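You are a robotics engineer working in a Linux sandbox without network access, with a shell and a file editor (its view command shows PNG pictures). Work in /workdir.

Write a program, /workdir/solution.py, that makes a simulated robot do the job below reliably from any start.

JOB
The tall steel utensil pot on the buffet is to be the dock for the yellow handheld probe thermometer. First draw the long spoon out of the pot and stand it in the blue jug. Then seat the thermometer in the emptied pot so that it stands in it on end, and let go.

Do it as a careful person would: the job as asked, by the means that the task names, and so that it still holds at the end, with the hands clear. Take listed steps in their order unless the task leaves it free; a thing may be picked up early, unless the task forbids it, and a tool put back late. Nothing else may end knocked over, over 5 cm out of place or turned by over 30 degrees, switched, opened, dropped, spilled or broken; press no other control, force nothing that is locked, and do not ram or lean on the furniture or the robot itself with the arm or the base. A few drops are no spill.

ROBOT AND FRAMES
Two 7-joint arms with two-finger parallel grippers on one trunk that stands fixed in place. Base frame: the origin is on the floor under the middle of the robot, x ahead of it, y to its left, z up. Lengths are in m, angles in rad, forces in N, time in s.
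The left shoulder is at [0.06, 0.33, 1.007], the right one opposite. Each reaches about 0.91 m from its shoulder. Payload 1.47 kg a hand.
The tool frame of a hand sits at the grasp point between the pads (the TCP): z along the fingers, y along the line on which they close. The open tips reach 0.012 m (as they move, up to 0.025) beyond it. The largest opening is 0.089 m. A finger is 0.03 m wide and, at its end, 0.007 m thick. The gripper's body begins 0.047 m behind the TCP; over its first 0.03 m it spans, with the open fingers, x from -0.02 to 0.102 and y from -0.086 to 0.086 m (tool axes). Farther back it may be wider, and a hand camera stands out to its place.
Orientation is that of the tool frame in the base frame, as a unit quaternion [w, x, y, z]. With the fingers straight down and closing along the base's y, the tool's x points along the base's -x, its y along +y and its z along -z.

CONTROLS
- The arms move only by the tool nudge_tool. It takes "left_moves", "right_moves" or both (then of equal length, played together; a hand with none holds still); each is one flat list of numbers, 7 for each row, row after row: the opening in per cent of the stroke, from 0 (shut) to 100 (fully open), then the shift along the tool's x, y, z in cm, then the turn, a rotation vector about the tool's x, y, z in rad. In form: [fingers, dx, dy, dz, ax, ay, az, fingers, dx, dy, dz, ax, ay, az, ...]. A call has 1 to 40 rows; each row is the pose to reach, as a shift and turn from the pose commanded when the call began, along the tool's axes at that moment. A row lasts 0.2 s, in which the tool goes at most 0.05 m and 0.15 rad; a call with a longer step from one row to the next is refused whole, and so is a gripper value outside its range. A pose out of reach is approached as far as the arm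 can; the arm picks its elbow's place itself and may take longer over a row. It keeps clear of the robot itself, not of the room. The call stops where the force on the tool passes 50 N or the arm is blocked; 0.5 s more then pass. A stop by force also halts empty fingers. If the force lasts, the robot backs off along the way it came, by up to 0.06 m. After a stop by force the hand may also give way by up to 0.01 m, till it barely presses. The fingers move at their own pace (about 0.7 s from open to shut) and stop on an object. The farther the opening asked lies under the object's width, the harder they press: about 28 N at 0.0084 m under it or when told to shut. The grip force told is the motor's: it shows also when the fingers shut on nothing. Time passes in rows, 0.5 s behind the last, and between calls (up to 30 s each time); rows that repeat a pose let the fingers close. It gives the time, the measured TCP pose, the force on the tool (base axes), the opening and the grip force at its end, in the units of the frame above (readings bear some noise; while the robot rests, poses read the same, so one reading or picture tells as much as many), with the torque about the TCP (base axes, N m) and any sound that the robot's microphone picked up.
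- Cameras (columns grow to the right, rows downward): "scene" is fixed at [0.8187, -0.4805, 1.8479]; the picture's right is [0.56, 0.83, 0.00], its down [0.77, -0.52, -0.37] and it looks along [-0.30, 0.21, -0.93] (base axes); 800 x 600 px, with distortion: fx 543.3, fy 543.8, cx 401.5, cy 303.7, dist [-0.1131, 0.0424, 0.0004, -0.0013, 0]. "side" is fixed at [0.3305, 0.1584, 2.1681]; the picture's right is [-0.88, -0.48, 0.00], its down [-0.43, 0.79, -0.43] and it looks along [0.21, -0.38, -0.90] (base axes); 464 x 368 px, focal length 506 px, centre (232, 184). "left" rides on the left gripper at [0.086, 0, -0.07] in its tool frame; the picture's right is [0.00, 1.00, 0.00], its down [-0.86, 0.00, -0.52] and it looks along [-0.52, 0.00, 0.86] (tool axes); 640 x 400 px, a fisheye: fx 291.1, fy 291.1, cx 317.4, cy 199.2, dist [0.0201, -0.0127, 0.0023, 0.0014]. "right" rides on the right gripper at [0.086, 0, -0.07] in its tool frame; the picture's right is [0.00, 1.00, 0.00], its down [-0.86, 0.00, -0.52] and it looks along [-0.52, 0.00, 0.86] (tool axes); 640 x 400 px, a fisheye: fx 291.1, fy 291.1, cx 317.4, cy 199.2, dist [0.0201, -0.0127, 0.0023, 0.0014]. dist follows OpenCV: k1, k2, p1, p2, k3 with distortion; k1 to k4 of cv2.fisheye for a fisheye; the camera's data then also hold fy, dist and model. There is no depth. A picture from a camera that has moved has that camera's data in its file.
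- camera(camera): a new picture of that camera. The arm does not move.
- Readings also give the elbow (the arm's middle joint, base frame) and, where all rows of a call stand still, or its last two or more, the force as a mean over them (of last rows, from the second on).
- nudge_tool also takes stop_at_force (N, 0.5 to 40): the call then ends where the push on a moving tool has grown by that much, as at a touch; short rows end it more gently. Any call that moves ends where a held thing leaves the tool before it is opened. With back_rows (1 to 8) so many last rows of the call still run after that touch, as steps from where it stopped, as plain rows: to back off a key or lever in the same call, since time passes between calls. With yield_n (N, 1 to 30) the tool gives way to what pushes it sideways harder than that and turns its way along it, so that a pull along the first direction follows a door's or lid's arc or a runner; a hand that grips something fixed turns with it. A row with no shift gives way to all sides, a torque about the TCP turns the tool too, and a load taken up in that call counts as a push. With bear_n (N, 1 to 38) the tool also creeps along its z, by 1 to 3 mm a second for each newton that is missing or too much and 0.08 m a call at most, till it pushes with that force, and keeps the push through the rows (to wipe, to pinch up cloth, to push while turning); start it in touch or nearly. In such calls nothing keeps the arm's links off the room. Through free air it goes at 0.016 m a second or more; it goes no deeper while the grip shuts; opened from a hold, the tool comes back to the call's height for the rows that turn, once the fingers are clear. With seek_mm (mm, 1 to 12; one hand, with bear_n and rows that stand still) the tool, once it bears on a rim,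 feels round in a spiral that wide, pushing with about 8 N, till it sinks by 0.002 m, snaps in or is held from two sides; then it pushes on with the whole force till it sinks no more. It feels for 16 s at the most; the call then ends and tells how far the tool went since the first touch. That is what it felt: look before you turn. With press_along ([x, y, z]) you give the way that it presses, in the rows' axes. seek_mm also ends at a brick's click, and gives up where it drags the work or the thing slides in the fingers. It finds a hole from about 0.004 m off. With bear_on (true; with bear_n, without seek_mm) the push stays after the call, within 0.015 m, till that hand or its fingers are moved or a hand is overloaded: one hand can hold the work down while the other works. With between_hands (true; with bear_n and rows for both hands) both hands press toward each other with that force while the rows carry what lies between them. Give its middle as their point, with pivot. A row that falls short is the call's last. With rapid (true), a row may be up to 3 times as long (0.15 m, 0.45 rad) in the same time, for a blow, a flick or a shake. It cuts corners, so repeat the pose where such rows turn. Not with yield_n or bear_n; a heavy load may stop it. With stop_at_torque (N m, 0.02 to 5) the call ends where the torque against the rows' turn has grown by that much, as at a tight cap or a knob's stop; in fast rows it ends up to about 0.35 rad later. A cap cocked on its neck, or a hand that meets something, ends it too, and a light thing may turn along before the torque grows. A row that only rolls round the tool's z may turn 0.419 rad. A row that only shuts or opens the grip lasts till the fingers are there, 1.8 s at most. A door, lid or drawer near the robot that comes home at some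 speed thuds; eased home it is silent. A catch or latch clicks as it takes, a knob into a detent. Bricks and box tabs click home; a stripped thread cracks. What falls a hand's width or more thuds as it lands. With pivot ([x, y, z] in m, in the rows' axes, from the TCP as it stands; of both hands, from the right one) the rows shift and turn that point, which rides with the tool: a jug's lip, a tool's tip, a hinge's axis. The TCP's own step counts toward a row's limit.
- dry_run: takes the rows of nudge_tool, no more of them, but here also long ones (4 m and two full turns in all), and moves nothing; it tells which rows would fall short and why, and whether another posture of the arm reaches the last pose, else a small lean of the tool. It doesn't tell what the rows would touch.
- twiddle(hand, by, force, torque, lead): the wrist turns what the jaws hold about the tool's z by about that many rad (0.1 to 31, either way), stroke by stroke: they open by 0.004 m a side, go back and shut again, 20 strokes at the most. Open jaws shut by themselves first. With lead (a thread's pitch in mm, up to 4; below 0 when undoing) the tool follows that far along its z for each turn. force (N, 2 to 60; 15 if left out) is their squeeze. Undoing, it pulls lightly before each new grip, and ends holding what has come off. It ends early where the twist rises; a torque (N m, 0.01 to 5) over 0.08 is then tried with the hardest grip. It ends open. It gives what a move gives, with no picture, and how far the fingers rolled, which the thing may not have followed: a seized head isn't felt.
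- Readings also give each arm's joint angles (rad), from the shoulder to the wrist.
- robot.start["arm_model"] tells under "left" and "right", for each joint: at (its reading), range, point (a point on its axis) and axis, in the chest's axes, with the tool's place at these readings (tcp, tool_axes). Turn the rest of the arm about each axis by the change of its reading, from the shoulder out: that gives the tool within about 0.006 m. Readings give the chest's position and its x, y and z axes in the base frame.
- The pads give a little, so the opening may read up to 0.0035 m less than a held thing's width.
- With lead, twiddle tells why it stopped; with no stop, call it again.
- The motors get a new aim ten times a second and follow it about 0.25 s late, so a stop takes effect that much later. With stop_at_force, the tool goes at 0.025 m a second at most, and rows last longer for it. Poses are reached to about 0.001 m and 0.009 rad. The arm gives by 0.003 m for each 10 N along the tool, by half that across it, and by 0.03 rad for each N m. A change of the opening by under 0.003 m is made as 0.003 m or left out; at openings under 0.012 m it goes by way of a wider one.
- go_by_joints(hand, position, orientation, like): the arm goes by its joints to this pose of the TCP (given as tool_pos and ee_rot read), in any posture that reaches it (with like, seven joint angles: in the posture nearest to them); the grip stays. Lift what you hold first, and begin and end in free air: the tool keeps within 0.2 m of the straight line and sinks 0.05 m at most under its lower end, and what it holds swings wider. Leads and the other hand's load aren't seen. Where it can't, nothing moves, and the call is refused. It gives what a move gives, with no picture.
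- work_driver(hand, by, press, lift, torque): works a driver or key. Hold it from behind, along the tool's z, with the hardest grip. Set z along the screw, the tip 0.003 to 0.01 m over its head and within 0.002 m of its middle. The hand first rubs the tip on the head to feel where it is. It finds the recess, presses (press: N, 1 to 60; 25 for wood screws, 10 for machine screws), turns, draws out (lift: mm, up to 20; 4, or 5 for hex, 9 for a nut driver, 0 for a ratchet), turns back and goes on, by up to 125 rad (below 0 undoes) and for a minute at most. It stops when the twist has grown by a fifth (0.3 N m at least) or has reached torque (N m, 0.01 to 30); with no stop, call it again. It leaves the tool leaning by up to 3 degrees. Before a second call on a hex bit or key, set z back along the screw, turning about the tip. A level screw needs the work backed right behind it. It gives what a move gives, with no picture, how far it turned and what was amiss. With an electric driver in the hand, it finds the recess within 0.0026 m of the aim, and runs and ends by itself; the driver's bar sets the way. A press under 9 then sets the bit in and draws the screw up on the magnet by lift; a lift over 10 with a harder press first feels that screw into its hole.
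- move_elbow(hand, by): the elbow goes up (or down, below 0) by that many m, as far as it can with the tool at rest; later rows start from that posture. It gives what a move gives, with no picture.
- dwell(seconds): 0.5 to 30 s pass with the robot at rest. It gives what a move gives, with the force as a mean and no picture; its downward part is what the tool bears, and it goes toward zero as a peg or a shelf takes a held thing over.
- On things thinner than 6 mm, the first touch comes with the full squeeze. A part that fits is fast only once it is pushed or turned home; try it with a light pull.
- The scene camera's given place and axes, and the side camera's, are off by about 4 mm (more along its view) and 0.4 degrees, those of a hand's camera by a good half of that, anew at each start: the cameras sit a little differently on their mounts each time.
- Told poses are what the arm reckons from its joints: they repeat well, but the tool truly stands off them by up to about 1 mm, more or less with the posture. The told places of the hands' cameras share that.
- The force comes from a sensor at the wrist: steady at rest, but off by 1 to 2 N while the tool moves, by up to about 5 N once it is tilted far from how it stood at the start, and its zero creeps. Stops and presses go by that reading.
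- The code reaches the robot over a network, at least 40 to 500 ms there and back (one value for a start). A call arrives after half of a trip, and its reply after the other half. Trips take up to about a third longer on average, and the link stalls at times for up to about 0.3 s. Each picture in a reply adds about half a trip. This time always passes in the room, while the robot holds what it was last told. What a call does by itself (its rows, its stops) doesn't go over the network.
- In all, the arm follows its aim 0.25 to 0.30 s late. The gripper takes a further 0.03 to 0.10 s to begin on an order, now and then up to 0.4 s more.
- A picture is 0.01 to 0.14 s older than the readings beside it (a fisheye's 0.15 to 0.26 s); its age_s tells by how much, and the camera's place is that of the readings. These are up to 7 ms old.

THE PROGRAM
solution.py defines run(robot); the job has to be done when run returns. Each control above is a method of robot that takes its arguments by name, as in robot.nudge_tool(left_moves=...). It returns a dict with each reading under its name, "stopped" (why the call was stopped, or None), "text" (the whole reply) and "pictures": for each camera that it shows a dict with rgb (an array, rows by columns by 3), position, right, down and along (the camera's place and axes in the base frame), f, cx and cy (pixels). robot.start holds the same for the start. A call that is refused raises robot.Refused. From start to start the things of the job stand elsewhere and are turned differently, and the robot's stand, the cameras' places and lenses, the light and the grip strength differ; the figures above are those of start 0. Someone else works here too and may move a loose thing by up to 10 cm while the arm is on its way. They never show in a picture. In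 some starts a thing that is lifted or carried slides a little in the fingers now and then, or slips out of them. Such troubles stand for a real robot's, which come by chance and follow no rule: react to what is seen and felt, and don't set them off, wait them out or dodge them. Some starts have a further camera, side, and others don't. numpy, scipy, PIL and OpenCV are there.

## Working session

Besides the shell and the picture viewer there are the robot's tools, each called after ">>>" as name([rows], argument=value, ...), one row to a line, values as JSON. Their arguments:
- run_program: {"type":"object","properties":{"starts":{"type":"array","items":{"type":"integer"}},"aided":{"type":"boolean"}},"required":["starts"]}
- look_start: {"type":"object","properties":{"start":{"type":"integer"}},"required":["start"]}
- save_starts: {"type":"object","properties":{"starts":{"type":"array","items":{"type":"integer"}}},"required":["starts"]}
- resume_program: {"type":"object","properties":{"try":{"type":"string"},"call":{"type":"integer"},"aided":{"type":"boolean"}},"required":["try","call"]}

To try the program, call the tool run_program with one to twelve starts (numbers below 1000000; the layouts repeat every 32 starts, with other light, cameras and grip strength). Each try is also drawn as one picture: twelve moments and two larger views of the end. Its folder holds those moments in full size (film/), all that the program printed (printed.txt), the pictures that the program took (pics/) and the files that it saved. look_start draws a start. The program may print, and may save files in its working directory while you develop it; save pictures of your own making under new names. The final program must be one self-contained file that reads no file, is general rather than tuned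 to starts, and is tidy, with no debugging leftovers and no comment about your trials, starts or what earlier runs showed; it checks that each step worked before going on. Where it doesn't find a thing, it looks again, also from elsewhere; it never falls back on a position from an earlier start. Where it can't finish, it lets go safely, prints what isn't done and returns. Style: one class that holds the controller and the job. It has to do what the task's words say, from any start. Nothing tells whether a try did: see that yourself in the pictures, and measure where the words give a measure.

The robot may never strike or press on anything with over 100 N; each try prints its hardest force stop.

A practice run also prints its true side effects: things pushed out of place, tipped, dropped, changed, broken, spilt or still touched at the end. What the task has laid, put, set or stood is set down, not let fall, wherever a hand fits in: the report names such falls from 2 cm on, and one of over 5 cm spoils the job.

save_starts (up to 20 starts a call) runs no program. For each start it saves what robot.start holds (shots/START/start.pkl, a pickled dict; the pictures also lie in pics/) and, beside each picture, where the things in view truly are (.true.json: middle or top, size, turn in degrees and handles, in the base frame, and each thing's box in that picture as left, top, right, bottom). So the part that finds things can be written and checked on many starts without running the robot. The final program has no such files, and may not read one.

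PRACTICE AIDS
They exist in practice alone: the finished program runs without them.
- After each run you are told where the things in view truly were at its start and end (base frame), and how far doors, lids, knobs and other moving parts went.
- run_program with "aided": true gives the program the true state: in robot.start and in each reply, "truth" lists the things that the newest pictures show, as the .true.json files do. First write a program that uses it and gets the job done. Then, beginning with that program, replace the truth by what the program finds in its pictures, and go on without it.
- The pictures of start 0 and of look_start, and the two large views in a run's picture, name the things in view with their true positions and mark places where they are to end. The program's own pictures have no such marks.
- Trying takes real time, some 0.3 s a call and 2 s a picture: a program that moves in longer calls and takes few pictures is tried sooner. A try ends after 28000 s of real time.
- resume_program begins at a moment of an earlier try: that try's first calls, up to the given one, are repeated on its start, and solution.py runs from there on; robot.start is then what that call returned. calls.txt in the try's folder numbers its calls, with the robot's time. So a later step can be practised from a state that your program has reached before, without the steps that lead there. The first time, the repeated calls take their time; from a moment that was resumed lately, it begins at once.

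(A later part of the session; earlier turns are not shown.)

```bash
cd /workdir && cat dev/main.py && cat dev/build.sh
```

```text
"""Stand the long spoon in the blue jug, then dock the probe thermometer in the utensil pot.

The right arm does the work and the left one is moved aside. Lengths are in m and angles in rad,
in the base frame. A pose is a pair of the TCP and the tool's axes (the columns of a matrix).
A seat tells how a thing sits in the fingers: x, y and z of its foot in the tool frame, and the
pitch of the tool at which it hangs plumb.
"""
import cv2
import numpy as np
from scipy.optimize import least_squares
from scipy.spatial import cKDTree
from scipy.spatial.transform import Rotation

DEG = np.pi / 180
UP = np.array([0.0, 0.0, 1.0])

# The buffet and the sizes of the things on it.
TOP = 0.900
BUFFET = (0.15, 1.00, -0.85, 0.35)
VESSEL_FLOOR = TOP + 0.004
RIM_Z = {"pot": TOP + 0.160, "jug": TOP + 0.150}
RIM_RADIUS = {"pot": 0.0500, "jug": 0.0475}
SPOON_LENGTH = 0.235
THERMOMETER_LENGTH = 0.220
BODY_LENGTH, BODY_WIDTH, BODY_DEPTH, BODY_FILLET = 0.100, 0.032, 0.018, 0.006
TO_TIP = THERMOMETER_LENGTH - BODY_LENGTH / 2  # From the middle of the body.
CLEAR_Z = TOP + 0.265  # Above everything, a standing spoon included.

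# The range of hue in degrees from that of the buffet's wood, and the least saturation.
WARM_COLOURS = {"wood": (-5.5, 8, 0.42), "yellow": (8, 35, 0.42), "shaded yellow": (4.5, 35, 0.6)}

# The right arm. The hand's bulk is a set of balls in the tool frame: x, y, z and radius.
SHOULDER = np.array([0.06, -0.33, 1.007])
FLANGE, WRIST_OFFSET, WRIST_REACH = 0.247, 0.076, 0.630
STROKE, FINGERTIP, FINGER_WIDTH = 0.089, 0.024, 0.030
HAND = np.array([[0, -0.05, -0.045, 0.025], [0, 0.05, -0.045, 0.025], [0, 0, -0.09, 0.054],
                 [0, 0, -0.15, 0.045], [-0.045, 0, -0.1, 0.025], [0.06, 0, -0.09, 0.02],
                 [0.093, 0, -0.088, 0.02]])
STRADDLE = 0.056  # The opening with which the fingers go down around the thermometer.
OPEN_TIPS = np.array([[x, side * STRADDLE / 2, FINGERTIP] for x in (-0.012, 0, 0.012) for side in (-1, 1)])

# Bearings from the shoulder in which the hand's camera searches the buffet.
LOOKOUTS = np.array([10, -20, 35, -45]) * DEG
# Places of the TCP, from a vessel's rim, at which the camera sees past the fingers and their load.
EMPTY_STANDS = np.array([[-0.16, 0, 0.215]])
LOADED_STANDS = np.array([[-0.15, -0.215, 0.3], [-0.15, 0.215, 0.3]])
# How far short of a vessel the TCP stays to look into it, from one attempt to the next.
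VIEWPOINTS = (0.05, 0.01, 0.09)
TRIES = 16


# Geometry

def unit(vector):
    return vector / np.linalg.norm(vector, axis=-1, keepdims=True)


def wrap(angle):
    return (angle + np.pi) % (2 * np.pi) - np.pi


def heading(angle):
    """The level unit vector with this bearing."""
    return np.stack([np.cos(angle), np.sin(angle), np.zeros_like(angle)], -1)


def bearing(vector):
    return np.arctan2(vector[1], vector[0])


def apart(a, b):
    """The level distance between points."""
    return np.linalg.norm((a - b)[..., :2], axis=-1)


def at_height(point, z):
    return np.array([point[0], point[1], z])


def turn(rotation_vector):
    return Rotation.from_rotvec(rotation_vector).as_matrix()


def frame(azimuth, pitch):
    """Tool axes that close level, the fingers raised from straight down toward the azimuth."""
    x = heading(azimuth) * np.cos(pitch) + UP * np.sin(pitch)
    z = heading(azimuth) * np.sin(pitch) - UP * np.cos(pitch)
    return np.column_stack([x, np.cross(z, x), z])


def azimuth_of(axes):
    return bearing(axes[:, 1]) + np.pi / 2


def pitch_of(axes):
    return np.arcsin(axes[2, 0])


def overreach(point, axes):
    """How far a pose puts the wrist beyond the arm's reach."""
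    fingers = axes[:, 2]
    flange = point - FLANGE * fingers - SHOULDER
    wrist = flange - WRIST_OFFSET * unit(flange - (flange @ fingers) * fingers)
    return max(0.0, np.linalg.norm(wrist) - WRIST_REACH)


def within_reach(point, axes):
    """The pose, drawn level toward the shoulder as far as the arm needs."""
    while overreach(point, axes) and apart(point, SHOULDER) > 0.25:
        point = point - 0.005 * heading(bearing(point - SHOULDER))
    return point, axes


def around(point, half):
    return point[0] - half, point[0] + half, point[1] - half, point[1] + half


def level(area, z, step):
    """A level grid of points: rows along the base's x, columns along its y."""
    x, y = np.mgrid[area[0]:area[1]:step, area[2]:area[3]:step]
    return np.stack([x, y, np.full_like(x, z)], -1)


def placed(points, origins, yaws):
    """Copies of a set of points, turned about the vertical and shifted to each origin."""
    yaws = np.asarray(yaws)[..., None]
    return (origins[..., None, :] + points[:, :1] * heading(yaws)
            + points[:, 1:2] * heading(yaws + np.pi / 2) + points[:, 2:] * UP)


# Pictures

def project(pic, points):
    """Pixels of points; what the lens cannot see lands far outside the picture."""
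    axes = np.array([pic["right"], pic["down"], pic["along"]], float)
    x, y, z = np.moveaxis((points - pic["position"]) @ axes.T, -1, 0)
    k = pic.get("dist", np.zeros(5))
    r = np.hypot(x, y) + 1e-12
    angle = np.arctan2(r, z)
    if pic.get("model") == "fisheye":
        gain = angle * np.polyval([k[3], k[2], k[1], k[0], 1], angle ** 2) / r
        u, v = x * gain, y * gain
    else:
        x, y = x / np.maximum(z, 1e-3), y / np.maximum(z, 1e-3)
        s = x * x + y * y
        gain = np.polyval([k[4], k[1], k[0], 1], s)
        u = x * gain + 2 * k[2] * x * y + k[3] * (s + 2 * x * x)
        v = y * gain + 2 * k[3] * x * y + k[2] * (s + 2 * y * y)
    pixels = np.stack([u * pic["f"] + pic["cx"], v * pic.get("fy", pic["f"]) + pic["cy"]], -1)
    return np.where(angle[..., None] < 60 * DEG, pixels, -1000.0)


def sample(pic, image, points):
    """Values of an image made from this picture, at a two-dimensional array of points."""
    pixels = project(pic, points).astype(np.float32)
    return cv2.remap(np.asarray(image, np.float32), pixels, None, cv2.INTER_LINEAR)


def smooth(pic):
    return cv2.GaussianBlur(np.asarray(pic["rgb"], np.float32) / 255, (0, 0), 0.75)


def morph(mask, operation, size):
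    kernel = cv2.getStructuringElement(cv2.MORPH_ELLIPSE, (size, size))
    return cv2.morphologyEx(mask.astype(np.uint8), operation, kernel)


def colour_mask(pic, colour):
    """Where the picture shows "blue" or one of the warm colours."""
    h, s, v = cv2.split(cv2.cvtColor(smooth(pic), cv2.COLOR_RGB2HSV))
    if colour == "blue":
        return (h > 195) & (h < 250) & (s > 0.3) & (v > 0.05)
    warm = (h > 26) & (h < 40) & (s > 0.6) & (v > 0.3)
    h = h - (np.median(h[warm]) if warm.any() else 32)  # The wood's hue gives the colour cast.
    low, high, palest = WARM_COLOURS[colour]
    return (h > low) & (h < high) & (s > palest) & (v > 0.1)


def shows(pic, colour, points):
    return sample(pic, colour_mask(pic, colour), points) > 0.5


def rod_evidence(pic, rods, radius):
    """How much each point of each straight row of points stands out from both its sides, from 0 to 1."""
    tone = np.sqrt(smooth(pic))
    tone += 0.5 * (tone - tone.mean(-1, keepdims=True))
    sight = rods - pic["position"]
    pixel = np.linalg.norm(sight, axis=-1, keepdims=True) / pic["f"]
    across = unit(np.cross(rods[:, -1:] - rods[:, :1], sight[:, :1])) * (radius + 2 * pixel)
    left, middle, right = (sample(pic, tone, rods + k * across) for k in (-1, 0, 1))
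    ridge = np.linalg.norm(2 * middle - left - right, axis=-1) - np.linalg.norm(left - right, axis=-1)
    ridge = np.maximum(ridge, 0)
    return ridge / (ridge + 0.14)


# Finding the things

def find_rims(pic, vessel, area):
    """Likely centres of a vessel's rim as (score from 0 to 1, point), the best first."""
    step, radius = 0.002, RIM_RADIUS[vessel]
    grid = level(area, RIM_Z[vessel], step)
    plan = sample(pic, smooth(pic), grid)
    seen = morph(sample(pic, np.ones(pic["rgb"].shape[:2]), grid) > 0.99, cv2.MORPH_ERODE, 5)
    gx, gy = (cv2.Sobel(np.sqrt(plan), -1, k, 1 - k) / 8 for k in (0, 1))
    xx, yy, xy = (gx * gx).sum(-1), (gy * gy).sum(-1), (gx * gy).sum(-1)
    edges = seen * (xx - yy + 2j * xy) / (xx + yy + 0.015 ** 2)  # Their phase is twice their direction.
    dx, dy = np.mgrid[-30:31, -30:31] * step
    r, radial = np.hypot(dx, dy), np.exp(2j * np.arctan2(dy, dx))
    ring = np.exp(-0.5 * ((r - radius) / step) ** 2)
    ring, disc = ring / ring.sum(), (r < radius - 0.004) / np.sum(r < radius - 0.004)

    def mean(field, kernel):
        return cv2.filter2D(np.float32(field), -1, np.float32(kernel), borderType=cv2.BORDER_CONSTANT)

    score = sum(mean(part(edges ** n), part(ring * radial ** n)) / 2
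                for n in (1, 2) for part in (np.real, np.imag))
    blue = shows(pic, "blue", grid)
    if vessel == "jug":
        score *= np.clip(mean(blue, disc) / 0.35, 0, 1)
    else:
        steel = (plan.max(-1) < 0.42) & ~blue & ~shows(pic, "wood", grid)
        docked = morph(shows(pic, "yellow", grid), cv2.MORPH_CLOSE, 15)
        score *= np.clip((mean(steel, disc) + np.minimum(mean(docked, disc), 0.3) - 0.55) / 0.25, 0, 1)
    found = []
    for i, j in np.argwhere((score == cv2.dilate(score, np.ones((31, 31)))) & (score > 0.2)):
        peak = np.s_[max(i - 2, 0):i + 3, max(j - 2, 0):j + 3]
        share = np.maximum(score[peak] - 0.85 * score[i, j], 0)
        found.append((score[i, j], np.tensordot(share / share.sum(), grid[peak], 2)))
    return sorted(found, key=lambda rim: -rim[0])


def stances(vessel, centre):
    """The ways in which a long thing may lean in a vessel: its feet and its axes."""
    feet = level(around(np.zeros(2), 0.0401), 0, 0.008).reshape(-1, 3)
    feet = feet[(np.linalg.norm(feet, axis=1) < 0.041) & (abs(feet[:, 1]) < 0.025)]
    angles = np.arange(0, 360, 2) * DEG
    rests = placed(np.array([[RIM_RADIUS[vessel] - 0.0075, 0, 0]]), centre, angles)
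    feet = placed(feet, at_height(centre, VESSEL_FLOOR), angles)
    return feet.reshape(-1, 3), unit(rests - feet).reshape(-1, 3)


def find_standing_spoon(pics, vessel, centre, least_score):
    """The foot and axis of the spoon in a vessel, or None."""
    feet, axes = stances(vessel, centre)
    rods = np.linspace(feet + 0.06 * axes, feet + (SPOON_LENGTH - 0.003) * axes, 40, axis=1)
    evidence = []
    for pic in pics:
        eye = pic["position"]
        crossing = eye + (rods - eye) * (centre[2] - eye[2]) / (rods[..., 2:] - eye[2])
        off_rim = abs(apart(crossing, centre) - RIM_RADIUS[vessel] + 0.001) > 0.005
        length = apart(project(pic, rods[:, :1]), project(pic, rods[:, -1:]))
        trust = off_rim * np.minimum(length / 40, 1)  # The rim looks like a rod; so does any speck, end on.
        evidence += [trust * rod_evidence(pic, rods, radius) for radius in (0.002, 0.005)]
    evidence = np.mean(evidence, 0)
    score = np.sqrt(evidence.mean(1) * evidence[:, -8:].mean(1))
    best = score.argmax()
    return (feet[best], axes[best]) if score[best] > least_score else None


def thermometer_stands(pics, centre):
    """Whether all pictures show the thermometer's yellow end at one place above the pot's rim."""
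    feet, axes = stances("pot", centre)
    end = np.array([feet + (THERMOMETER_LENGTH - short) * axes for short in (0.015, 0.02, 0.025)])
    return np.all([shows(pic, "yellow", end) for pic in pics], (0, 1)).any()


def yellow_bodies(pic, area):
    """Yields each yellow patch of the thermometer body's size as two opposite lies, with its fullness.

    A lie is the point of the buffet under the body's middle, and the bearing of the probe.
    """
    step = 0.001
    grid = level(area, TOP + 0.011, step)
    yellow = morph(shows(pic, "yellow", grid), cv2.MORPH_OPEN, 3)
    contours = []
    for gap in (13, 3):  # Wide gaps lie within the body, narrow ones part it from a mirror image.
        joined = morph(yellow, cv2.MORPH_CLOSE, gap)
        contours += cv2.findContours(joined, cv2.RETR_EXTERNAL, cv2.CHAIN_APPROX_SIMPLE)[0]
    for contour in contours:
        (x, y), (length, width), yaw = cv2.minAreaRect(np.float32(contour[:, 0, ::-1] * step))
        if length < width:
            length, width, yaw = width, length, yaw + 90
        if abs(length - BODY_LENGTH) < 0.02 and 0.013 < width < 0.052:
            fullness = cv2.contourArea(contour) * step ** 2 / (length * width)
            for way in (yaw * DEG, yaw * DEG + np.pi):
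                yield (np.array([area[0] + x, area[2] + y, TOP]), way), fullness


def find_lying_thermometer(pics, area):
    """The lie of the yellow body that most clearly has a probe, or None."""
    probes = [np.linspace([0.06, aside, 0.01], [0.16, aside, 0.01], 40) for aside in (-0.004, 0, 0.004)]
    best, lie = 0.18, None
    for pic in pics:
        for (middle, way), fullness in yellow_bodies(pic, area):
            fan = np.vstack([placed(probe, middle, way + np.linspace(-5, 5, 31) * DEG) for probe in probes])
            score = fullness ** 2 * rod_evidence(pic, fan, 0.002).mean(1).max()
            if score > best:
                best, lie = score, (middle, way)
    return lie


def alike(lie, other):
    return apart(lie[0], other[0]) < 0.015 and abs(wrap(lie[1] - other[1])) < 10 * DEG


def still_lies(pic, lie):
    """Whether the yellow of the body's free end fills its expected outline and keeps to it."""
    local = level((-0.08, 0.0, -0.04, 0.04), 0.014, 0.002).reshape(-1, 3)
    yellow = shows(pic, "yellow", placed(local, *lie)[None])[0]
    outside = np.maximum(abs(local[:, 0]) - BODY_LENGTH / 2, abs(local[:, 1]) - BODY_WIDTH / 2)
    inside = yellow[outside < 0]
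    return inside.mean() > 0.15 and yellow[(outside > 0.008) & (outside < 0.025)].sum() < 0.2 * inside.sum()


def refit_seat(pic, pose, seat, across):
    """The seat that fits the held thermometer's outline; the given one if the outline is unclear."""
    size = np.array([BODY_LENGTH, across, BODY_WIDTH + BODY_DEPTH - across])
    normals = unit(np.mgrid[-3.5:4, -3.5:4, -3.5:4].reshape(3, -1).T)
    body = np.sign(normals) * (size / 2 - BODY_FILLET) + BODY_FILLET * normals + [TO_TIP, 0, 0]

    def pixels(seat):
        return project(pic, pose[0] + (seat[:3] + body @ turn([0, seat[3] - np.pi / 2, 0])) @ pose[1].T)

    def extents(points):
        return (points @ heading(np.arange(0, 360, 15) * DEG)[:, :2].T).max(0)

    yellow = morph(morph(colour_mask(pic, "shaded yellow"), cv2.MORPH_CLOSE, 3), cv2.MORPH_OPEN, 3)
    _, patches, stats, centres = cv2.connectedComponentsWithStats(yellow)
    columns, rows = pixels(seat).T
    own = (stats[:, 4] > 50) & (abs(centres[:, 0] - columns.mean()) < 32) & (centres[:, 1] > rows.min())
    seen = np.argwhere(own[patches] & (yellow > 0))[:, ::-1]
    if not len(seen):
        return seat
    outline = extents(seen)
    fit = least_squares(lambda seat: extents(pixels(seat)) - outline, seat,
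                        x_scale=[0.01, 0.01, 0.01, 0.1], loss="soft_l1", f_scale=0.5)
    return fit.x if abs(fit.fun).mean() < 1.5 and abs(fit.x[3] - seat[3]) < 20 * DEG else seat


def map_clutter(pics, lie, known):
< truncated lines 342-566 >
..."""Lowers the open fingers around the thermometer, watching it on the way. Returns its lie."""
        point, axes = grip_pose(grip, lie)
        self.rise()
        self.swing(*within_reach(at_height(point, CLEAR_Z + 0.07), axes))
        self.opening = STRADDLE
        self.move(point + 0.14 * UP, axes)
        bodies = [body for body, _ in yellow_bodies(self.look(), around(lie[0], 0.1)) if alike(body, lie)]
        if bodies:
            lie = bodies[0]
        else:
            self.doubt(lie)
        self.close_in(*grip_pose(grip, lie, 0.04))
        if not still_lies(self.look(), lie):
            self.doubt(lie)
        self.close_in(*grip_pose(grip, lie))
        return lie

    def doubt(self, lie):
        """Breaks off a grasp to look afresh, unless a fresh look has already borne this lie out."""
        if not (self.doubted and alike(lie, self.doubted)):
            self.doubted = lie
            raise RuntimeError("the thermometer is no longer where it was seen")

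    def stand_in(self, vessel, rest, lean):
        """Stands the held thing in a vessel, passing the rim's level `rest` beyond the middle.

        It is let go when it already leans at the far rim, as a fall onto the rim makes its foot skid.
        """
        for _ in range(3):
            centre, azimuth = self.locate(vessel)
            lean = max(lean, self.seat[3] - 66 * DEG)  # More lean keeps the wrist higher.
            ahead = heading(azimuth)
            foot = centre + rest * ahead - (centre[2] - VESSEL_FLOOR) * (UP + np.tan(lean) * ahead)
            high = within_reach(*self.holding(at_height(centre - 0.06 * ahead, CLEAR_Z), azimuth))
            over = self.holding(centre + 0.035 * UP, azimuth)
            self.follow([high, over], step=0.025)
            entry = [self.holding(centre - 0.03 * UP, azimuth),
                     self.holding(foot + 0.03 * UP - 0.012 * ahead, azimuth, lean)]
            if not self.follow(entry, step=0.01, guard=4) and self.over_vessel():
                self.move(*self.holding(foot + 0.018 * UP, azimuth, lean), step=0.004)
                self.touch_down(*self.holding(foot - 0.025 * UP, azimuth, lean))
                self.release()
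                return
            self.move(*over, step=0.02)
        raise RuntimeError(f"the way into the {vessel} was not found")

    def holding(self, foot, azimuth, lean=0.0):
        """The pose that puts the held thing's foot here, with its top leaning toward the azimuth.

        Where the arm would have to stretch too far for that, the top leans back as much as needed.
        """
        for back in np.arange(0, 25, 2) * DEG:
            axes = frame(azimuth, self.seat[3] - lean + back)
            point = foot - axes @ self.seat[:3]
            if not overreach(point, axes):
                break
        return point, axes

    def grasp(self, foot, axis, thinnest, thickest):
        """Shuts the fingers on a thing and notes how it sits in them."""
        opening = self.opening
        self.set_opening(0.0)
        if not thinnest < self.state["right_finger_gap"] < thickest:
            self.set_opening(max(opening, 0.045))
            raise RuntimeError("the fingers missed their grip")
        point, axes = self.pose()
        self.holds = True
        self.seat = np.append((foot - point) @ axes, np.arctan2(axes[:, 0] @ axis, -axes[:, 2] @ axis))
        self.home = foot, azimuth_of(axes), self.seat[3] - pitch_of(axes)

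    def release(self):
        self.holds = False
        self.set_opening(min(self.state["right_finger_gap"] + 0.022, STROKE))
        point, axes = self.pose()
        self.move(point - 0.07 * axes[:, 2], axes, step=0.015)

    # Looking

    def look(self, camera="right"):
        if camera == "right":
            self.command("dwell", seconds=0.5)  # The picture lags, so the hand has to be at rest.
        return self.robot.camera(camera=camera)["pictures"][camera]

    def search(self):
        """Yields the pictures of all cameras, with the hand at one lookout after another."""
        for lookout in LOOKOUTS:
            self.go_to_lookout(lookout)
            yield [self.look(camera) for camera in ["right"] + self.fixed_cameras]

    def go_to_lookout(self, lookout):
        self.travel(at_height(SHOULDER + 0.40 * heading(lookout), 1.30), lookout, 35 * DEG)

    def guesses(self, vessel):
        """Yields places where a vessel may stand, starting with where it was seen last."""
        if vessel in self.vessels:
            yield self.vessels[vessel]
        for pics in self.search():
            rims = [rim for pic in pics for rim in find_rims(pic, vessel, BUFFET) if rim[0] > 0.3]
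            support = [sum(score ** 2 for score, other in rims if apart(other, centre) < 0.03)
                       for _, centre in rims]
            if rims:
                yield rims[np.argmax(support)][1]

    def locate(self, vessel):
        """Measures a vessel's rim from nearby. Returns its centre and the azimuth to work from."""
        for guess in self.guesses(vessel):
            azimuth = self.facing(guess)
            stands = placed(LOADED_STANDS if self.holds else EMPTY_STANDS, guess, azimuth)
            self.travel(stands[apart(stands, self.pose()[0]).argmin()], azimuth, 38 * DEG)
            pic = self.look()
            if self.holds and self.across:  # The thermometer may have slid in the fingers.
                self.seat = refit_seat(pic, self.pose(), self.seat, self.across)
            rims = find_rims(pic, vessel, around(guess, 0.17))
            if rims and rims[0][0] > 0.43:
                if vessel not in self.vessels or apart(self.vessels[vessel], rims[0][1]) > 0.007:
                    self.vessels[vessel] = rims[0][1]  # Otherwise the finer measure from above holds.
                return self.vessels[vessel], self.facing(self.vessels[vessel])
        raise RuntimeError(f"the {vessel} was not found")

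    def facing(self, centre):
        """The azimuth that leaves the arm at ease at a vessel and clear of the spoon in the jug."""
        straight = bearing(centre - SHOULDER)
        azimuths = straight + np.arange(-20, 91, 2) * DEG
        wrists = centre - 0.28 * heading(azimuths)
        stretch = apart(wrists, SHOULDER)
        cost = abs(azimuths - straight - 15 * DEG) + 60 * abs(stretch - np.clip(stretch, 0.27, 0.555))
        if self.spoon_top is not None:
            arm = np.vstack([np.linspace(SHOULDER, wrists, 20), np.linspace(wrists, (wrists + centre) / 2, 8)])
            cost += 15 * np.maximum(0.14 - apart(arm, self.spoon_top).min(0), 0)
        return azimuths[cost.argmin()]

    def inspect(self, vessel):
        """Pictures down into a vessel from three places."""
        centre, azimuth = self.locate(vessel)
        pics, centres = [], []
        for roll in np.array([-13, 0, 13]) * DEG:
            swivel = turn(roll * heading(azimuth))
            eye = at_height(centre - self.viewpoint * heading(azimuth), CLEAR_Z + 0.03)
            self.move(*within_reach(centre + swivel @ (eye - centre), swivel @ frame(azimuth, 38 * DEG)))
            pics.append(self.look())
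            rims = find_rims(pics[-1], vessel, around(centre, 0.08))
            if not rims or rims[0][0] < 0.33 or apart(rims[0][1], centre) > 0.012:
                raise RuntimeError(f"the {vessel} is no longer where it was seen")
            centres.append(rims[0][1])
        self.vessels[vessel] = np.mean(centres, 0)
        return pics

    def spoon_in_jug(self):
        """Whether the spoon is seen standing in the jug. Notes its top, to keep the arm off it."""
        spoon = find_standing_spoon(self.inspect("jug"), "jug", self.vessels["jug"], least_score=0.31)
        if spoon:
            self.spoon_top = spoon[0] + SPOON_LENGTH * spoon[1]
        return bool(spoon)

    def over_vessel(self):
        """Whether the view between the knuckles falls into a vessel rather than on the bare buffet."""
        point, axes = self.pose()
        window = level((-0.003, 0.003, -0.003, 0.003), -0.028, 0.001) @ axes.T + point
        return shows(self.look(), "wood", window).mean() < 0.7

    def survey_thermometer(self):
        """The lie of the thermometer and maps of the clutter around it, or None if it is not seen."""
        pot_wall = self.vessels["pot"] + 0.055 * heading(np.arange(0, 360, 15) * DEG)
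        for pics in self.search():
            for guess in filter(None, (find_lying_thermometer([pic], BUFFET) for pic in pics)):
                azimuth = bearing(guess[0] - SHOULDER)
                over = SHOULDER + max(apart(guess[0], SHOULDER) - 0.03, 0.30) * heading(azimuth)
                views = []
                for aside in (0.12, -0.12, 0.0):
                    eye = at_height(over + aside * heading(azimuth + np.pi / 2), CLEAR_Z + 0.07)
                    self.travel(eye, azimuth, 22 * DEG)
                    views.append(self.look())
                lie = find_lying_thermometer(views, around(guess[0], 0.2))
                if lie:
                    return lie, map_clutter(views, lie, np.vstack([pot_wall, self.spoon_top]))
        return None

    # Moving

    def pose(self, hand="right"):
        w, x, y, z = self.state[hand + "_ee_rot"]
        return np.array(self.state[hand + "_tool_pos"]), Rotation.from_quat([x, y, z, w]).as_matrix()

    def command(self, control, **arguments):
        """Calls a control, keeps its readings and checks that a held thing is still held."""
        self.state = getattr(self.robot, control)(**arguments)
        stopped = self.state["stopped"] or ""
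        if self.holds and ("left the tool" in stopped or self.state["right_finger_gap"] < 0.001):
            self.holds = False
            raise RuntimeError("the held thing slipped out of the fingers")
        return stopped

    def set_opening(self, opening):
        self.opening = opening
        self.command("nudge_tool", right_moves=[100 * opening / STROKE, 0, 0, 0, 0, 0, 0] * 2)

    def follow(self, poses, step=0.04, guard=None, hand="right"):
        """Moves through the poses by `step` a row. Tells whether a touch of `guard` N stopped it."""
        path = [self.pose(hand)]
        for point, axes in poses:
            start, start_axes = path[-1]
            swivel = Rotation.from_matrix(axes @ start_axes.T).as_rotvec()
            count = int(max(np.linalg.norm(point - start), 0.3 * np.linalg.norm(swivel)) / step) + 1
            path += [(start + k * (point - start), turn(k * swivel) @ start_axes)
                     for k in np.arange(1, count + 1) / count]
        options = {"stop_at_force": guard} if guard else {}
        for first in range(1, len(path), 40):
            leg = path[first:first + 40]
            start, start_axes = self.pose(hand)
            rows = [[100 * self.opening / STROKE, *(100 * (point - start) @ start_axes),
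                     *Rotation.from_matrix(start_axes.T @ axes).as_rotvec()] for point, axes in leg]
            stopped = self.command("nudge_tool", **{hand + "_moves": np.ravel(rows).tolist()}, **options)
            if guard and "force" in stopped:
                return True
            if stopped or np.linalg.norm(self.pose(hand)[0] - leg[-1][0]) > 0.025:
                raise RuntimeError(stopped or "the arm fell short of a pose")
        return False

    def move(self, point, axes, step=0.04, guard=None):
        return self.follow([(point, axes)], step, guard)

    def close_in(self, point, axes):
        """Moves gently to a pose among the things and checks that it got there."""
        self.move(point, axes, step=0.01, guard=4)
        if np.linalg.norm(self.pose()[0] - point) > 0.008:
            raise RuntimeError("the hand did not get to its grip")

    def touch_down(self, point, axes):
        """Lowers the held thing until it meets its support twice at the same height."""
        height = np.inf
        for _ in range(TRIES):
            if not self.move(point, axes, step=0.002, guard=2):
                break
            if height - self.pose()[0][2] < 0.002:
                return
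            height = self.pose()[0][2]
        raise RuntimeError("the held thing met no support")

    def rise(self):
        """Lifts the hand, and what it holds, above the things on the buffet."""
        point, axes = self.pose()
        lowest = point[2] + (axes[2] @ self.seat[:3] if self.holds else -0.05)
        if lowest < CLEAR_Z - 0.005:
            self.follow([within_reach(point + k * (CLEAR_Z - lowest) * UP, axes) for k in (0.3, 0.6, 1.0)],
                        step=0.025 if self.holds else 0.04)

    def travel(self, point, azimuth, pitch):
        """Goes to a pose high over the buffet; a held thing sets the height and the pitch."""
        self.rise()
        if self.holds:
            self.carry(point, azimuth)
            return
        if self.opening < STROKE:
            self.set_opening(STROKE)
        self.swing(*within_reach(point, frame(azimuth, pitch)))

    def swing(self, point, axes):
        """Takes the empty hand through free air to a pose, in a posture with the elbow up."""
        arm = bearing(point - FLANGE * axes[:, 2] - SHOULDER)
        roll = np.clip(wrap(arm - azimuth_of(axes)), -2.7, 2.7)
        orientation = np.roll(Rotation.from_matrix(axes).as_quat(), 1)
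        stopped = self.command("go_by_joints", hand="right", position=point.tolist(),
                               orientation=orientation.tolist(),
                               like=[float(arm), -0.3, 0.0, 1.6, 0.0, 1.3, float(roll)])
        if stopped:
            raise RuntimeError(stopped)

    def carry(self, point, azimuth):
        """Carries the held thing above everything and brings it plumb, turning the way the wrist can."""
        start, axes = self.pose()
        unwound = bearing(start - SHOULDER) - self.state["right_joint angles"][6]
        straight = bearing(point - SHOULDER)
        first = np.array([unwound + wrap(azimuth_of(axes) - unwound), pitch_of(axes)])
        last = np.array([straight + wrap(azimuth - straight), self.seat[3]])
        poses = []
        for k in np.arange(1, 9) / 8:  # The turn leads, so that the thing hangs before it passes over others.
            axes = frame(*(first + k * (last - first)))
            height = CLEAR_Z - axes[2] @ self.seat[:3]
            poses.append(within_reach(at_height(start + k * k * (point - start), height), axes))
        self.follow(poses, step=0.03)
        if self.state["right_elbow"][2] < 1.2:
            self.command("move_elbow", hand="right", by=0.15)


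def run(robot):
    Job(robot).run()
cd /workdir/dev
sed 's/^    best = score.argmax()$/    best = score.argmax(); _log("spoon score", score[best], "next", score[apart(rods[:, -1], rods[best, -1]) > 0.025].max(), "grip", feet[best] + 0.203 * axes[best])/; s/^    return fit.x if/    _log("seat fit", fit.x[:3], fit.x[3] \/ DEG, "from", seat[:3], seat[3] \/ DEG, "res", abs(fit.fun).mean())\n&/' main.py | cat - wrap.py > ../solution.py
```

```bash
cd /workdir && sed -n 338,570p dev/main.py; cat dev/wrap.py
```

```text
def map_clutter(pics, lie, known):
    """What surrounds the thermometer: search trees of "tall" and of "all" things, and the "edge".

    A place is free if any picture shows bare wood through it. `known` are points of tall things.
    """
    grid = level(BUFFET, TOP, 0.004)
    along = np.clip((grid - lie[0]) @ heading(lie[1]), -0.045, TO_TIP)
    own = apart(grid, lie[0] + along[..., None] * heading(lie[1])) < np.where(along < 0.06, 0.022, 0.007)

    def views(colour, height):
        return np.sum([shows(pic, colour, grid + height * UP) for pic in pics], 0)

    patches = cv2.connectedComponents(np.uint8(own | (views("wood", 0) > 0)), connectivity=4)[1]
    bare = patches == patches[own][0]
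    edge = np.median(grid[bare.argmax(0), 0, 0][abs(grid[0, :, 1] - lie[0][1]) < 0.2])
    on_top = grid[..., 0] > edge + 0.01
    tall = morph(on_top & ~bare & (views("wood", 0.04) == 0), cv2.MORPH_OPEN, 3) > 0
    for height in (0.06, 0.09, 0.12):  # The jug's handle overhangs bare wood.
        tall |= on_top & (views("blue", height) >= len(pics) - 1)
    return {"tall": cKDTree(np.vstack([grid[tall], known])[:, :2]),
            "all": cKDTree(grid[on_top & ~bare][:, :2]), "edge": edge}


# Grips on the lying thermometer, as poses in the frame of its lie (x toward the probe)

def lying_grip(from_end, azimuth, pitch, clearance=0.0025):
    """A grip across the body, with the lowest corner of the fingers `clearance` above the buffet."""
    axes = frame(azimuth, pitch)
    height = clearance + FINGER_WIDTH / 2 * abs(np.sin(pitch))
    return np.array([from_end - BODY_LENGTH / 2, 0, height]) - FINGERTIP * axes[:, 2], axes


END_GRIP = lying_grip(0.033, np.pi, -20 * DEG)
EDGEWISE_GRIP = lying_grip(0.055, np.pi, -20 * DEG, clearance=0.011)  # Keeps the pads off the button.
SHIFTING_GRIPS = [lying_grip(from_end, azimuth, pitch * DEG)
                  for from_end in (0.062, 0.085) for pitch in (0, -20, 20) for azimuth in (np.pi, 0.0)]


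def grip_pose(grip, lie, above=0.0):
    spin = turn(lie[1] * UP)
    return lie[0] + spin @ grip[0] + above * UP, spin @ grip[1]


def cramp(grip, middles, yaws, clutter):
    """How much room a grip lacks among the things and within the arm's reach, for each lie."""
    point, axes = grip
    balls = placed(point + HAND[:, :3] @ axes.T, middles, yaws)[..., :2]
    tips = placed(point + OPEN_TIPS @ axes.T, middles, yaws)[..., :2]
    flange = apart(placed(np.array([point - FLANGE * axes[:, 2]]), middles, yaws), SHOULDER)
    lacks = [HAND[:, 3] + 0.018 - clutter["tall"].query(balls)[0], 0.01 - clutter["all"].query(tips)[0],
             abs(flange - np.clip(flange, 0.175, 0.6))]
    return np.concatenate(lacks, -1).max(-1)


def roomier_lie(grip, lie, clutter):
    """The nearest lie this grip can bring the thermometer to that is clear of the edge and all things."""
    dx, dy, turns = np.mgrid[-0.14:0.141:0.02, -0.14:0.141:0.02, -1.5:1.51:0.25].reshape(3, -1)
    shifts = np.column_stack([dx, dy, 0 * dx])
    middles = np.linspace(lie[0] + shifts / 5, lie[0] + shifts, 5)
    yaws = np.linspace(lie[1] + turns / 5, lie[1] + turns, 5)
    spine = np.linspace([-0.045, 0, 0], [TO_TIP, 0, 0], 11)
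    body = spine[:, 0] < BODY_LENGTH / 2
    swept = placed(spine, middles, yaws)[..., :2]
    lacks = [cramp(END_GRIP, middles[-1], yaws[-1], clutter),
             cramp(grip, middles, yaws, clutter).max(0),
             (np.where(body, 0.04, 0.032) - clutter["tall"].query(swept)[0]).max((0, 2)),
             (np.where(body, 0.04, 0.012) - clutter["all"].query(swept[-1])[0]).max(1) / 2,
             (clutter["edge"] + 0.11 - swept[-1][:, body, 0].min(1)) / 6]
    best = np.argmin(20 * np.maximum(lacks, 0).sum(0) + np.hypot(dx, dy) + 0.06 * abs(turns))
    return middles[-1, best], yaws[-1, best]


class Job:
    """The controller and the job. A step that goes wrong raises RuntimeError and is tried again."""

    def __init__(self, robot):
        self.robot = robot
        self.state = robot.start
        self.fixed_cameras = [name for name in ("scene", "side") if name in robot.start["pictures"]]
        self.viewpoint = VIEWPOINTS[0]
        self.opening = STROKE
        self.holds = False
        self.seat = None
        self.home = None  # Where the thing taken last can be set back: foot, azimuth and lean.
        self.across = None  # The width of the thermometer between the fingers.
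        self.doubted = None  # The lie at which a grasp was broken off last.
        self.vessels = {}
        self.spoon_top = None

    # The job

    def run(self):
        steps = [(self.clear_arms, "moving the arms into place"),
                 (self.move_spoon, "standing the spoon in the jug"),
                 (self.dock_thermometer, "seating the thermometer in the pot")]
        for number, (step, _) in enumerate(steps):
            trouble = self.persist(step)
            if trouble:
                print(f"Not done: {', '.join(what for _, what in steps[number:])} ({trouble}).")
                break
        self.persist(self.withdraw)

    def persist(self, step):
        """Tries a step until it works. Returns what went wrong last if it never did."""
        trouble = None
        for attempt in range(TRIES):
            self.viewpoint = VIEWPOINTS[attempt % len(VIEWPOINTS)]
            try:
                if trouble:
                    self.recover()
                step()
                return None
            except (RuntimeError, self.robot.Refused) as error:
                trouble = str(error)
        return trouble

    def recover(self):
        """Sets a held thing back where it was taken and brings the hand up into free air."""
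        if self.holds:
            foot, azimuth, lean = self.home
            self.rise()
            self.swing(*within_reach(*self.holding(at_height(foot, CLEAR_Z + 0.02), azimuth, lean)))
            self.move(*self.holding(foot + 0.04 * UP, azimuth, lean), step=0.01, guard=4)
            self.touch_down(*self.holding(foot - 0.02 * UP, azimuth, lean))
            self.release()
        self.set_opening(max(self.opening, 0.04))
        self.rise()

    def clear_arms(self):
        point, axes = self.pose("left")
        self.follow([(np.array([0.30, max(point[1], 0.22), 1.30]), axes)], hand="left")
        self.move(at_height(SHOULDER + [0.28, 0.03, 0], 1.28), self.pose()[1])

    def move_spoon(self):
        self.locate("jug")
        if self.home and self.spoon_in_jug():  # An earlier attempt may have got it there.
            return
        spoon = find_standing_spoon(self.inspect("pot"), "pot", self.vessels["pot"], least_score=0.24)
        if not spoon:
            raise RuntimeError("the spoon was not found")
        self.draw_spoon(*spoon)
        self.stand_in("jug", rest=0.039, lean=9 * DEG)
        if not self.spoon_in_jug():
            raise RuntimeError("the spoon is not to be seen in the jug")

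    def dock_thermometer(self):
        survey = self.survey_thermometer()
        if survey:
            lie, clutter = survey
            if cramp(END_GRIP, *lie, clutter) > 0:
                lie = self.shift_thermometer(lie, clutter)
            flat = self.take_thermometer(lie, clutter)
            self.stand_in("pot", rest=0.037 if flat else 0.031, lean=4 * DEG)
        if not thermometer_stands(self.inspect("pot"), self.vessels["pot"]):
            raise RuntimeError("the thermometer is not to be seen in the pot")

    def withdraw(self):
        self.recover()
        self.go_to_lookout(LOOKOUTS[0])

    # Handling

    def draw_spoon(self, foot, axis):
        """Takes the spoon by the top of its flat handle and lifts it out of the pot."""
        pot = self.vessels["pot"]
        handle = foot + (SPOON_LENGTH - 0.032) * axis
        straight = bearing(pot - SHOULDER)
        options = []
        for azimuth in straight + np.arange(-15, 36, 5) * DEG:
            for pitch in np.arange(40, 71, 5) * DEG:
                z = frame(azimuth, pitch)[:, 2]
                y = unit(np.cross(z, axis))
                pose = handle - 0.008 * z, np.column_stack([np.cross(y, z), y, z])
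                askew = abs(wrap(2 * (azimuth - bearing(handle - pot)))) / 2
                cost = (askew + 0.4 * abs(azimuth - straight) + abs(np.arccos(-z @ axis) - 60 * DEG)
                        + 3 * max(0, pitch - 60 * DEG) + 100 * overreach(*pose))
                options.append((cost, *pose))
        _, point, axes = min(options, key=lambda option: option[0])

        near = point - 0.08 * axes[:, 2]
        self.swing(*within_reach(at_height(near, CLEAR_Z + 0.04), axes))
        self.move(near, axes)
        rims = find_rims(self.look(), "pot", around(pot, 0.08))
        if not rims or apart(rims[0][1], pot) > 0.01:
            raise RuntimeError("the pot is no longer where it was seen")
        self.set_opening(0.045)
        self.close_in(point, axes)
        self.grasp(foot, axis, thinnest=0.0012, thickest=0.013)
        azimuth = self.facing(pot)
        self.home = at_height(pot, VESSEL_FLOOR), azimuth, 0.0
        self.follow([(point + 0.015 * UP, axes),
                     self.holding(pot + 0.025 * UP - 0.01 * heading(azimuth), azimuth)], step=0.015)

    def take_thermometer(self, lie, clutter):
        """Takes the thermometer so that its probe can hang down. Tells whether it lay flat."""
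        lie = self.straddle(END_GRIP, lie)
        self.set_opening(BODY_WIDTH - 0.004)
        flat = self.state["right_grasp_force"] > 8
        grip = END_GRIP if flat else EDGEWISE_GRIP
        if not flat:
            self.set_opening(0.05)
            self.close_in(*grip_pose(grip, lie))
        tip = lie[0] + TO_TIP * heading(lie[1])
        self.across, height = (BODY_WIDTH, BODY_DEPTH) if flat else (BODY_DEPTH, BODY_WIDTH)
        self.grasp(tip + height / 2 * UP, -heading(lie[1]), self.across - 0.005, self.across + 0.005)
        self.bring_clear(grip, lie, clutter)
        return flat

    def shift_thermometer(self, lie, clutter):
        """Lays the thermometer down again where the hand has room at its end. Returns its new lie."""
        grip = min(SHIFTING_GRIPS, key=lambda grip: cramp(grip, *lie, clutter))
        lie = self.straddle(grip, lie)
        self.grasp(lie[0], UP, BODY_DEPTH - 0.005, BODY_WIDTH + 0.005)
        lie = self.bring_clear(grip, lie, clutter)
        self.touch_down(*grip_pose(grip, lie, -0.008))
        self.release()
        return lie

    def bring_clear(self, grip, lie, clutter):
        """Lifts the gripped thermometer a little and brings it over open wood. Returns the lie below it."""
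        goal = roomier_lie(grip, lie, clutter)
        self.follow([grip_pose(grip, lie, 0.025), grip_pose(grip, goal, 0.025)], step=0.012)
        return goal

    def straddle(self, grip, lie):
        """Lowers the open fingers around the thermometer, watching it on the way. Returns its lie."""
        point, axes = grip_pose(grip, lie)
        self.rise()
        self.swing(*within_reach(at_height(point, CLEAR_Z + 0.07), axes))
        self.opening = STRADDLE
        self.move(point + 0.14 * UP, axes)


# ---- development logging (not part of the final program) ----
import time as _time
np.set_printoptions(precision=4, suppress=True, linewidth=220)
def _log(*a):
    with open('log.txt', 'a') as f: print(*a, file=f)
class _Proxy:
    def __init__(s, r): s.r = r; s.start = r.start; s.Refused = r.Refused; s.n = 0
    def __getattr__(s, name):
        def call(**k):
            s.n += 1
            try: l = getattr(s.r, name)(**k)
            except s.r.Refused as e:
                _log(s.n, 'REFUSED', name, e); raise
            if name == 'camera':
                t = l.get('truth') or []
                if isinstance(t, dict): t = t['things']
                _log(s.n, '   camera', k['camera'], [(x['name'], x.get('centre', x.get('top')), x.get('yaw'), x.get('tilt')) for x in t if x['name'] in ('long spoon', 'probe thermometer')])
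            elif name == 'dwell' and k['seconds'] > 1:
                w,x,y,z=l['right_ee_rot']; a=Rotation.from_quat([x,y,z,w]).as_matrix(); _log(s.n, 'push', round(float(-heading(bearing(a[:,1])+np.pi/2) @ l['right_mean force']),2))
            elif name != 'dwell':
                _log(s.n, '  ', name[:5], k.get('stop_at_force', ''), 't', l['time_s'], l['right_tool_pos'], 'q', np.round(l['right_joint angles'], 2).tolist(), 'F', l['right_ft_force'], 'gap', l['right_finger_gap'], l['right_grasp_force'], 'elb', l['right_elbow'][2], ('STOP ' + l['stopped']) if l['stopped'] else '', [('SOUND', v) for kk, v in l.items() if 'sound' in kk or 'heard' in kk] or '')
            return l
        return call
def _trace(owner, name, show=lambda r: r):
    f = owner[name] if isinstance(owner, dict) else getattr(owner, name)
    def g(*a, **k):
        if not isinstance(owner, dict): _log('>', name, [x for x in a if isinstance(x, str)])
        try: r = f(*a, **k)
        except RuntimeError as e:
            if name in ('move_spoon', 'dock_thermometer', 'clear_arms', 'recover'): _log('TROUBLE', name, e); print('trouble:', name, e)
            raise
        if isinstance(owner, dict) or r is not None: _log('<', name, [x for x in a if isinstance(x, str)], show(r))
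        return r
    if isinstance(owner, dict): owner[name] = g
    else: setattr(owner, name, g)
_trace(globals(), 'find_rims', lambda r: [(round(float(s), 2), p[:2]) for s, p in r[:2]])
for _n in ('find_standing_spoon', 'thermometer_stands', 'find_lying_thermometer', 'still_lies', 'roomier_lie'): _trace(globals(), _n)
for _n in ('move_spoon', 'dock_thermometer', 'clear_arms', 'recover', 'draw_spoon', 'take_thermometer', 'shift_thermometer', 'stand_in', 'over_vessel', 'locate', 'touch_down', 'release'): _trace(Job, _n)
_trace(Job, 'survey_thermometer', lambda r: (r[0], 'room', cramp(END_GRIP, *r[0], r[1]), r[1]['edge']))
NEG = False
_ms = Job.move_spoon
def _move_spoon(self):
    if NEG and not self.vessels:
        _log('EMPTY'); find_standing_spoon(self.inspect("jug"), "jug", self.vessels["jug"], 0.3); self.vessels.clear()
    _ms(self)
    if NEG:
        keep = dict(self.vessels); _log('EMPTY'); find_standing_spoon(self.inspect("pot"), "pot", self.vessels["pot"], 0.3); self.vessels = keep
Job.move_spoon = _move_spoon
def run(robot):
    Job(_Proxy(robot)).run()
```

```bash
cd /workdir && ls; ls dev; cat dev/brief.sh dev/drops.sh dev/short.sh dev/pic.py; ls runs* | tail -20
```

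```text
a.png
dev
pics
runs
shots
solution.py
start0
a.png
aided1.py
b.png
base.py
brief.sh
build.sh
cam.py
cands.pkl
data.py
dbg.py
drops.sh
exp1.py
exp2.py
exp3.py
exp4.py
exp5.py
exp6.py
exp7.py
heldset.py
inhand.py
m1.png
m2.png
m3.png
m4.png
main.py
main_feel.py
main_v20.py
main_v24.py
main_v25.py
main_v27.py
main_v28.py
mk.sh
mont.py
neg2.py
pic.py
pic2.py
rel.py
sets.pkl
sets.py
short.sh
summ.py
t2.py
t3.py
t4.py
t5.py
t_f.py
t_fit.py
t_fit2.py
t_fit3.py
t_fit4.py
t_fit5.py
t_fit6.py
t_fit7.py
t_fp.py
t_g.py
t_h.py
t_hand.py
t_held.py
t_in.py
t_lie.py
t_map.py
t_rim.py
t_sp.py
t_sp2.py
t_st.py
t_still.py
t_th.py
t_v.py
vis.py
wrap.py
# usage: brief.sh NNN
for d in /workdir/runs/$1_start*; do echo "== $(basename $d)"; grep -h "seat fit\|spoon score\|TROUBLE\|REFUSED\|> shift_\|False\|SOUND\|blocked\|nudge 4.*STOP" $d/log.txt | sed 's/array//g; s/np.float64//g; s/ q \[[^]]*\]//; s/\([0-9]\.[0-9][0-9][0-9]\)[0-9]*/\1/g; s/  */ /g; s/grip .*//' | cut -c1-120; awk '/> meet_rim/{printf "\npush:"} / push /{printf " %s",$3} END{print ""}' $d/log.txt | grep .; grep "camera right" $d/log.txt | tail -1 | cut -c1-200; done
for d in /workdir/runs/$1_start*; do echo "== $(basename $d)"; awk '/left the tool/{print "slip", $1, $5,$6,$7; w=1} /TROUBLE/&&!/slipped/{print; w=1} /REFUSED/{print} w&&/camera/&&/thermo/{sub(/.*thermometer/,""); print "   now",$0; w=0} /< take_th/{print} /> shift/{print "shift"} /seat fit/{print substr($0,1,42)}' $d/log.txt | cut -c1-100 | tr '\n' ';' | sed 's/TROUBLE dock_thermometer//g; s/< take_thermometer \[\]/take/g; s/  */ /g'; echo; grep "camera right" $d/log.txt | tail -1 | cut -c1-200; done
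# usage: short.sh dir from to
awk -v a=$2 -v b=$3 '{ if ($1 ~ /^[0-9]+$/) n=$1; if (n>=a && n<=b) print }' /workdir/runs/$1/log.txt | sed "s/array//g; s/np.float64//g; s/ q \[[^]]*\]//; s/\([0-9]\.[0-9][0-9][0-9][0-9]\)[0-9]*/\1/g; s/  */ /g; s/'long spoon'/S/; s/'probe thermometer'/T/; s/ elb [0-9.]*//" | cut -c1-${4:-190}
import sys,glob
def pic(run,n):
    d='/workdir/runs/'+run
    fs=sorted(glob.glob(d+'/pics/*.png'),key=lambda f:int(f.split('/')[-1].split('_')[0]))
    calls=[l.split()[0] for l in open(d+'/log.txt') if '   camera ' in l]
    return fs[len(fs)-len(calls):][calls.index(str(n))]
if __name__=='__main__':
    sys.path.insert(0,'/workdir/dev')
    from mont import mont
    fs=[pic(sys.argv[1],n) for n in sys.argv[2:]];print(fs)
    mont(fs,'/workdir/dev/a.png',2,640)
026_start113
026_start98
027_start20
027_start21
027_start22
027_start23
027_start24
027_start25
028_start0
028_start18
028_start20
028_start21
028_start25
028_start74
029_start26
029_start27
029_start28
029_start29
029_start30
029_start31
```

```bash
cd /workdir && sh dev/build.sh && tail -5 solution.py
```

```text
    if NEG:
        keep = dict(self.vessels); _log('EMPTY'); find_standing_spoon(self.inspect("pot"), "pot", self.vessels["pot"], 0.3); self.vessels = keep
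Job.move_spoon = _move_spoon
def run(robot):
    Job(_Proxy(robot)).run()
```

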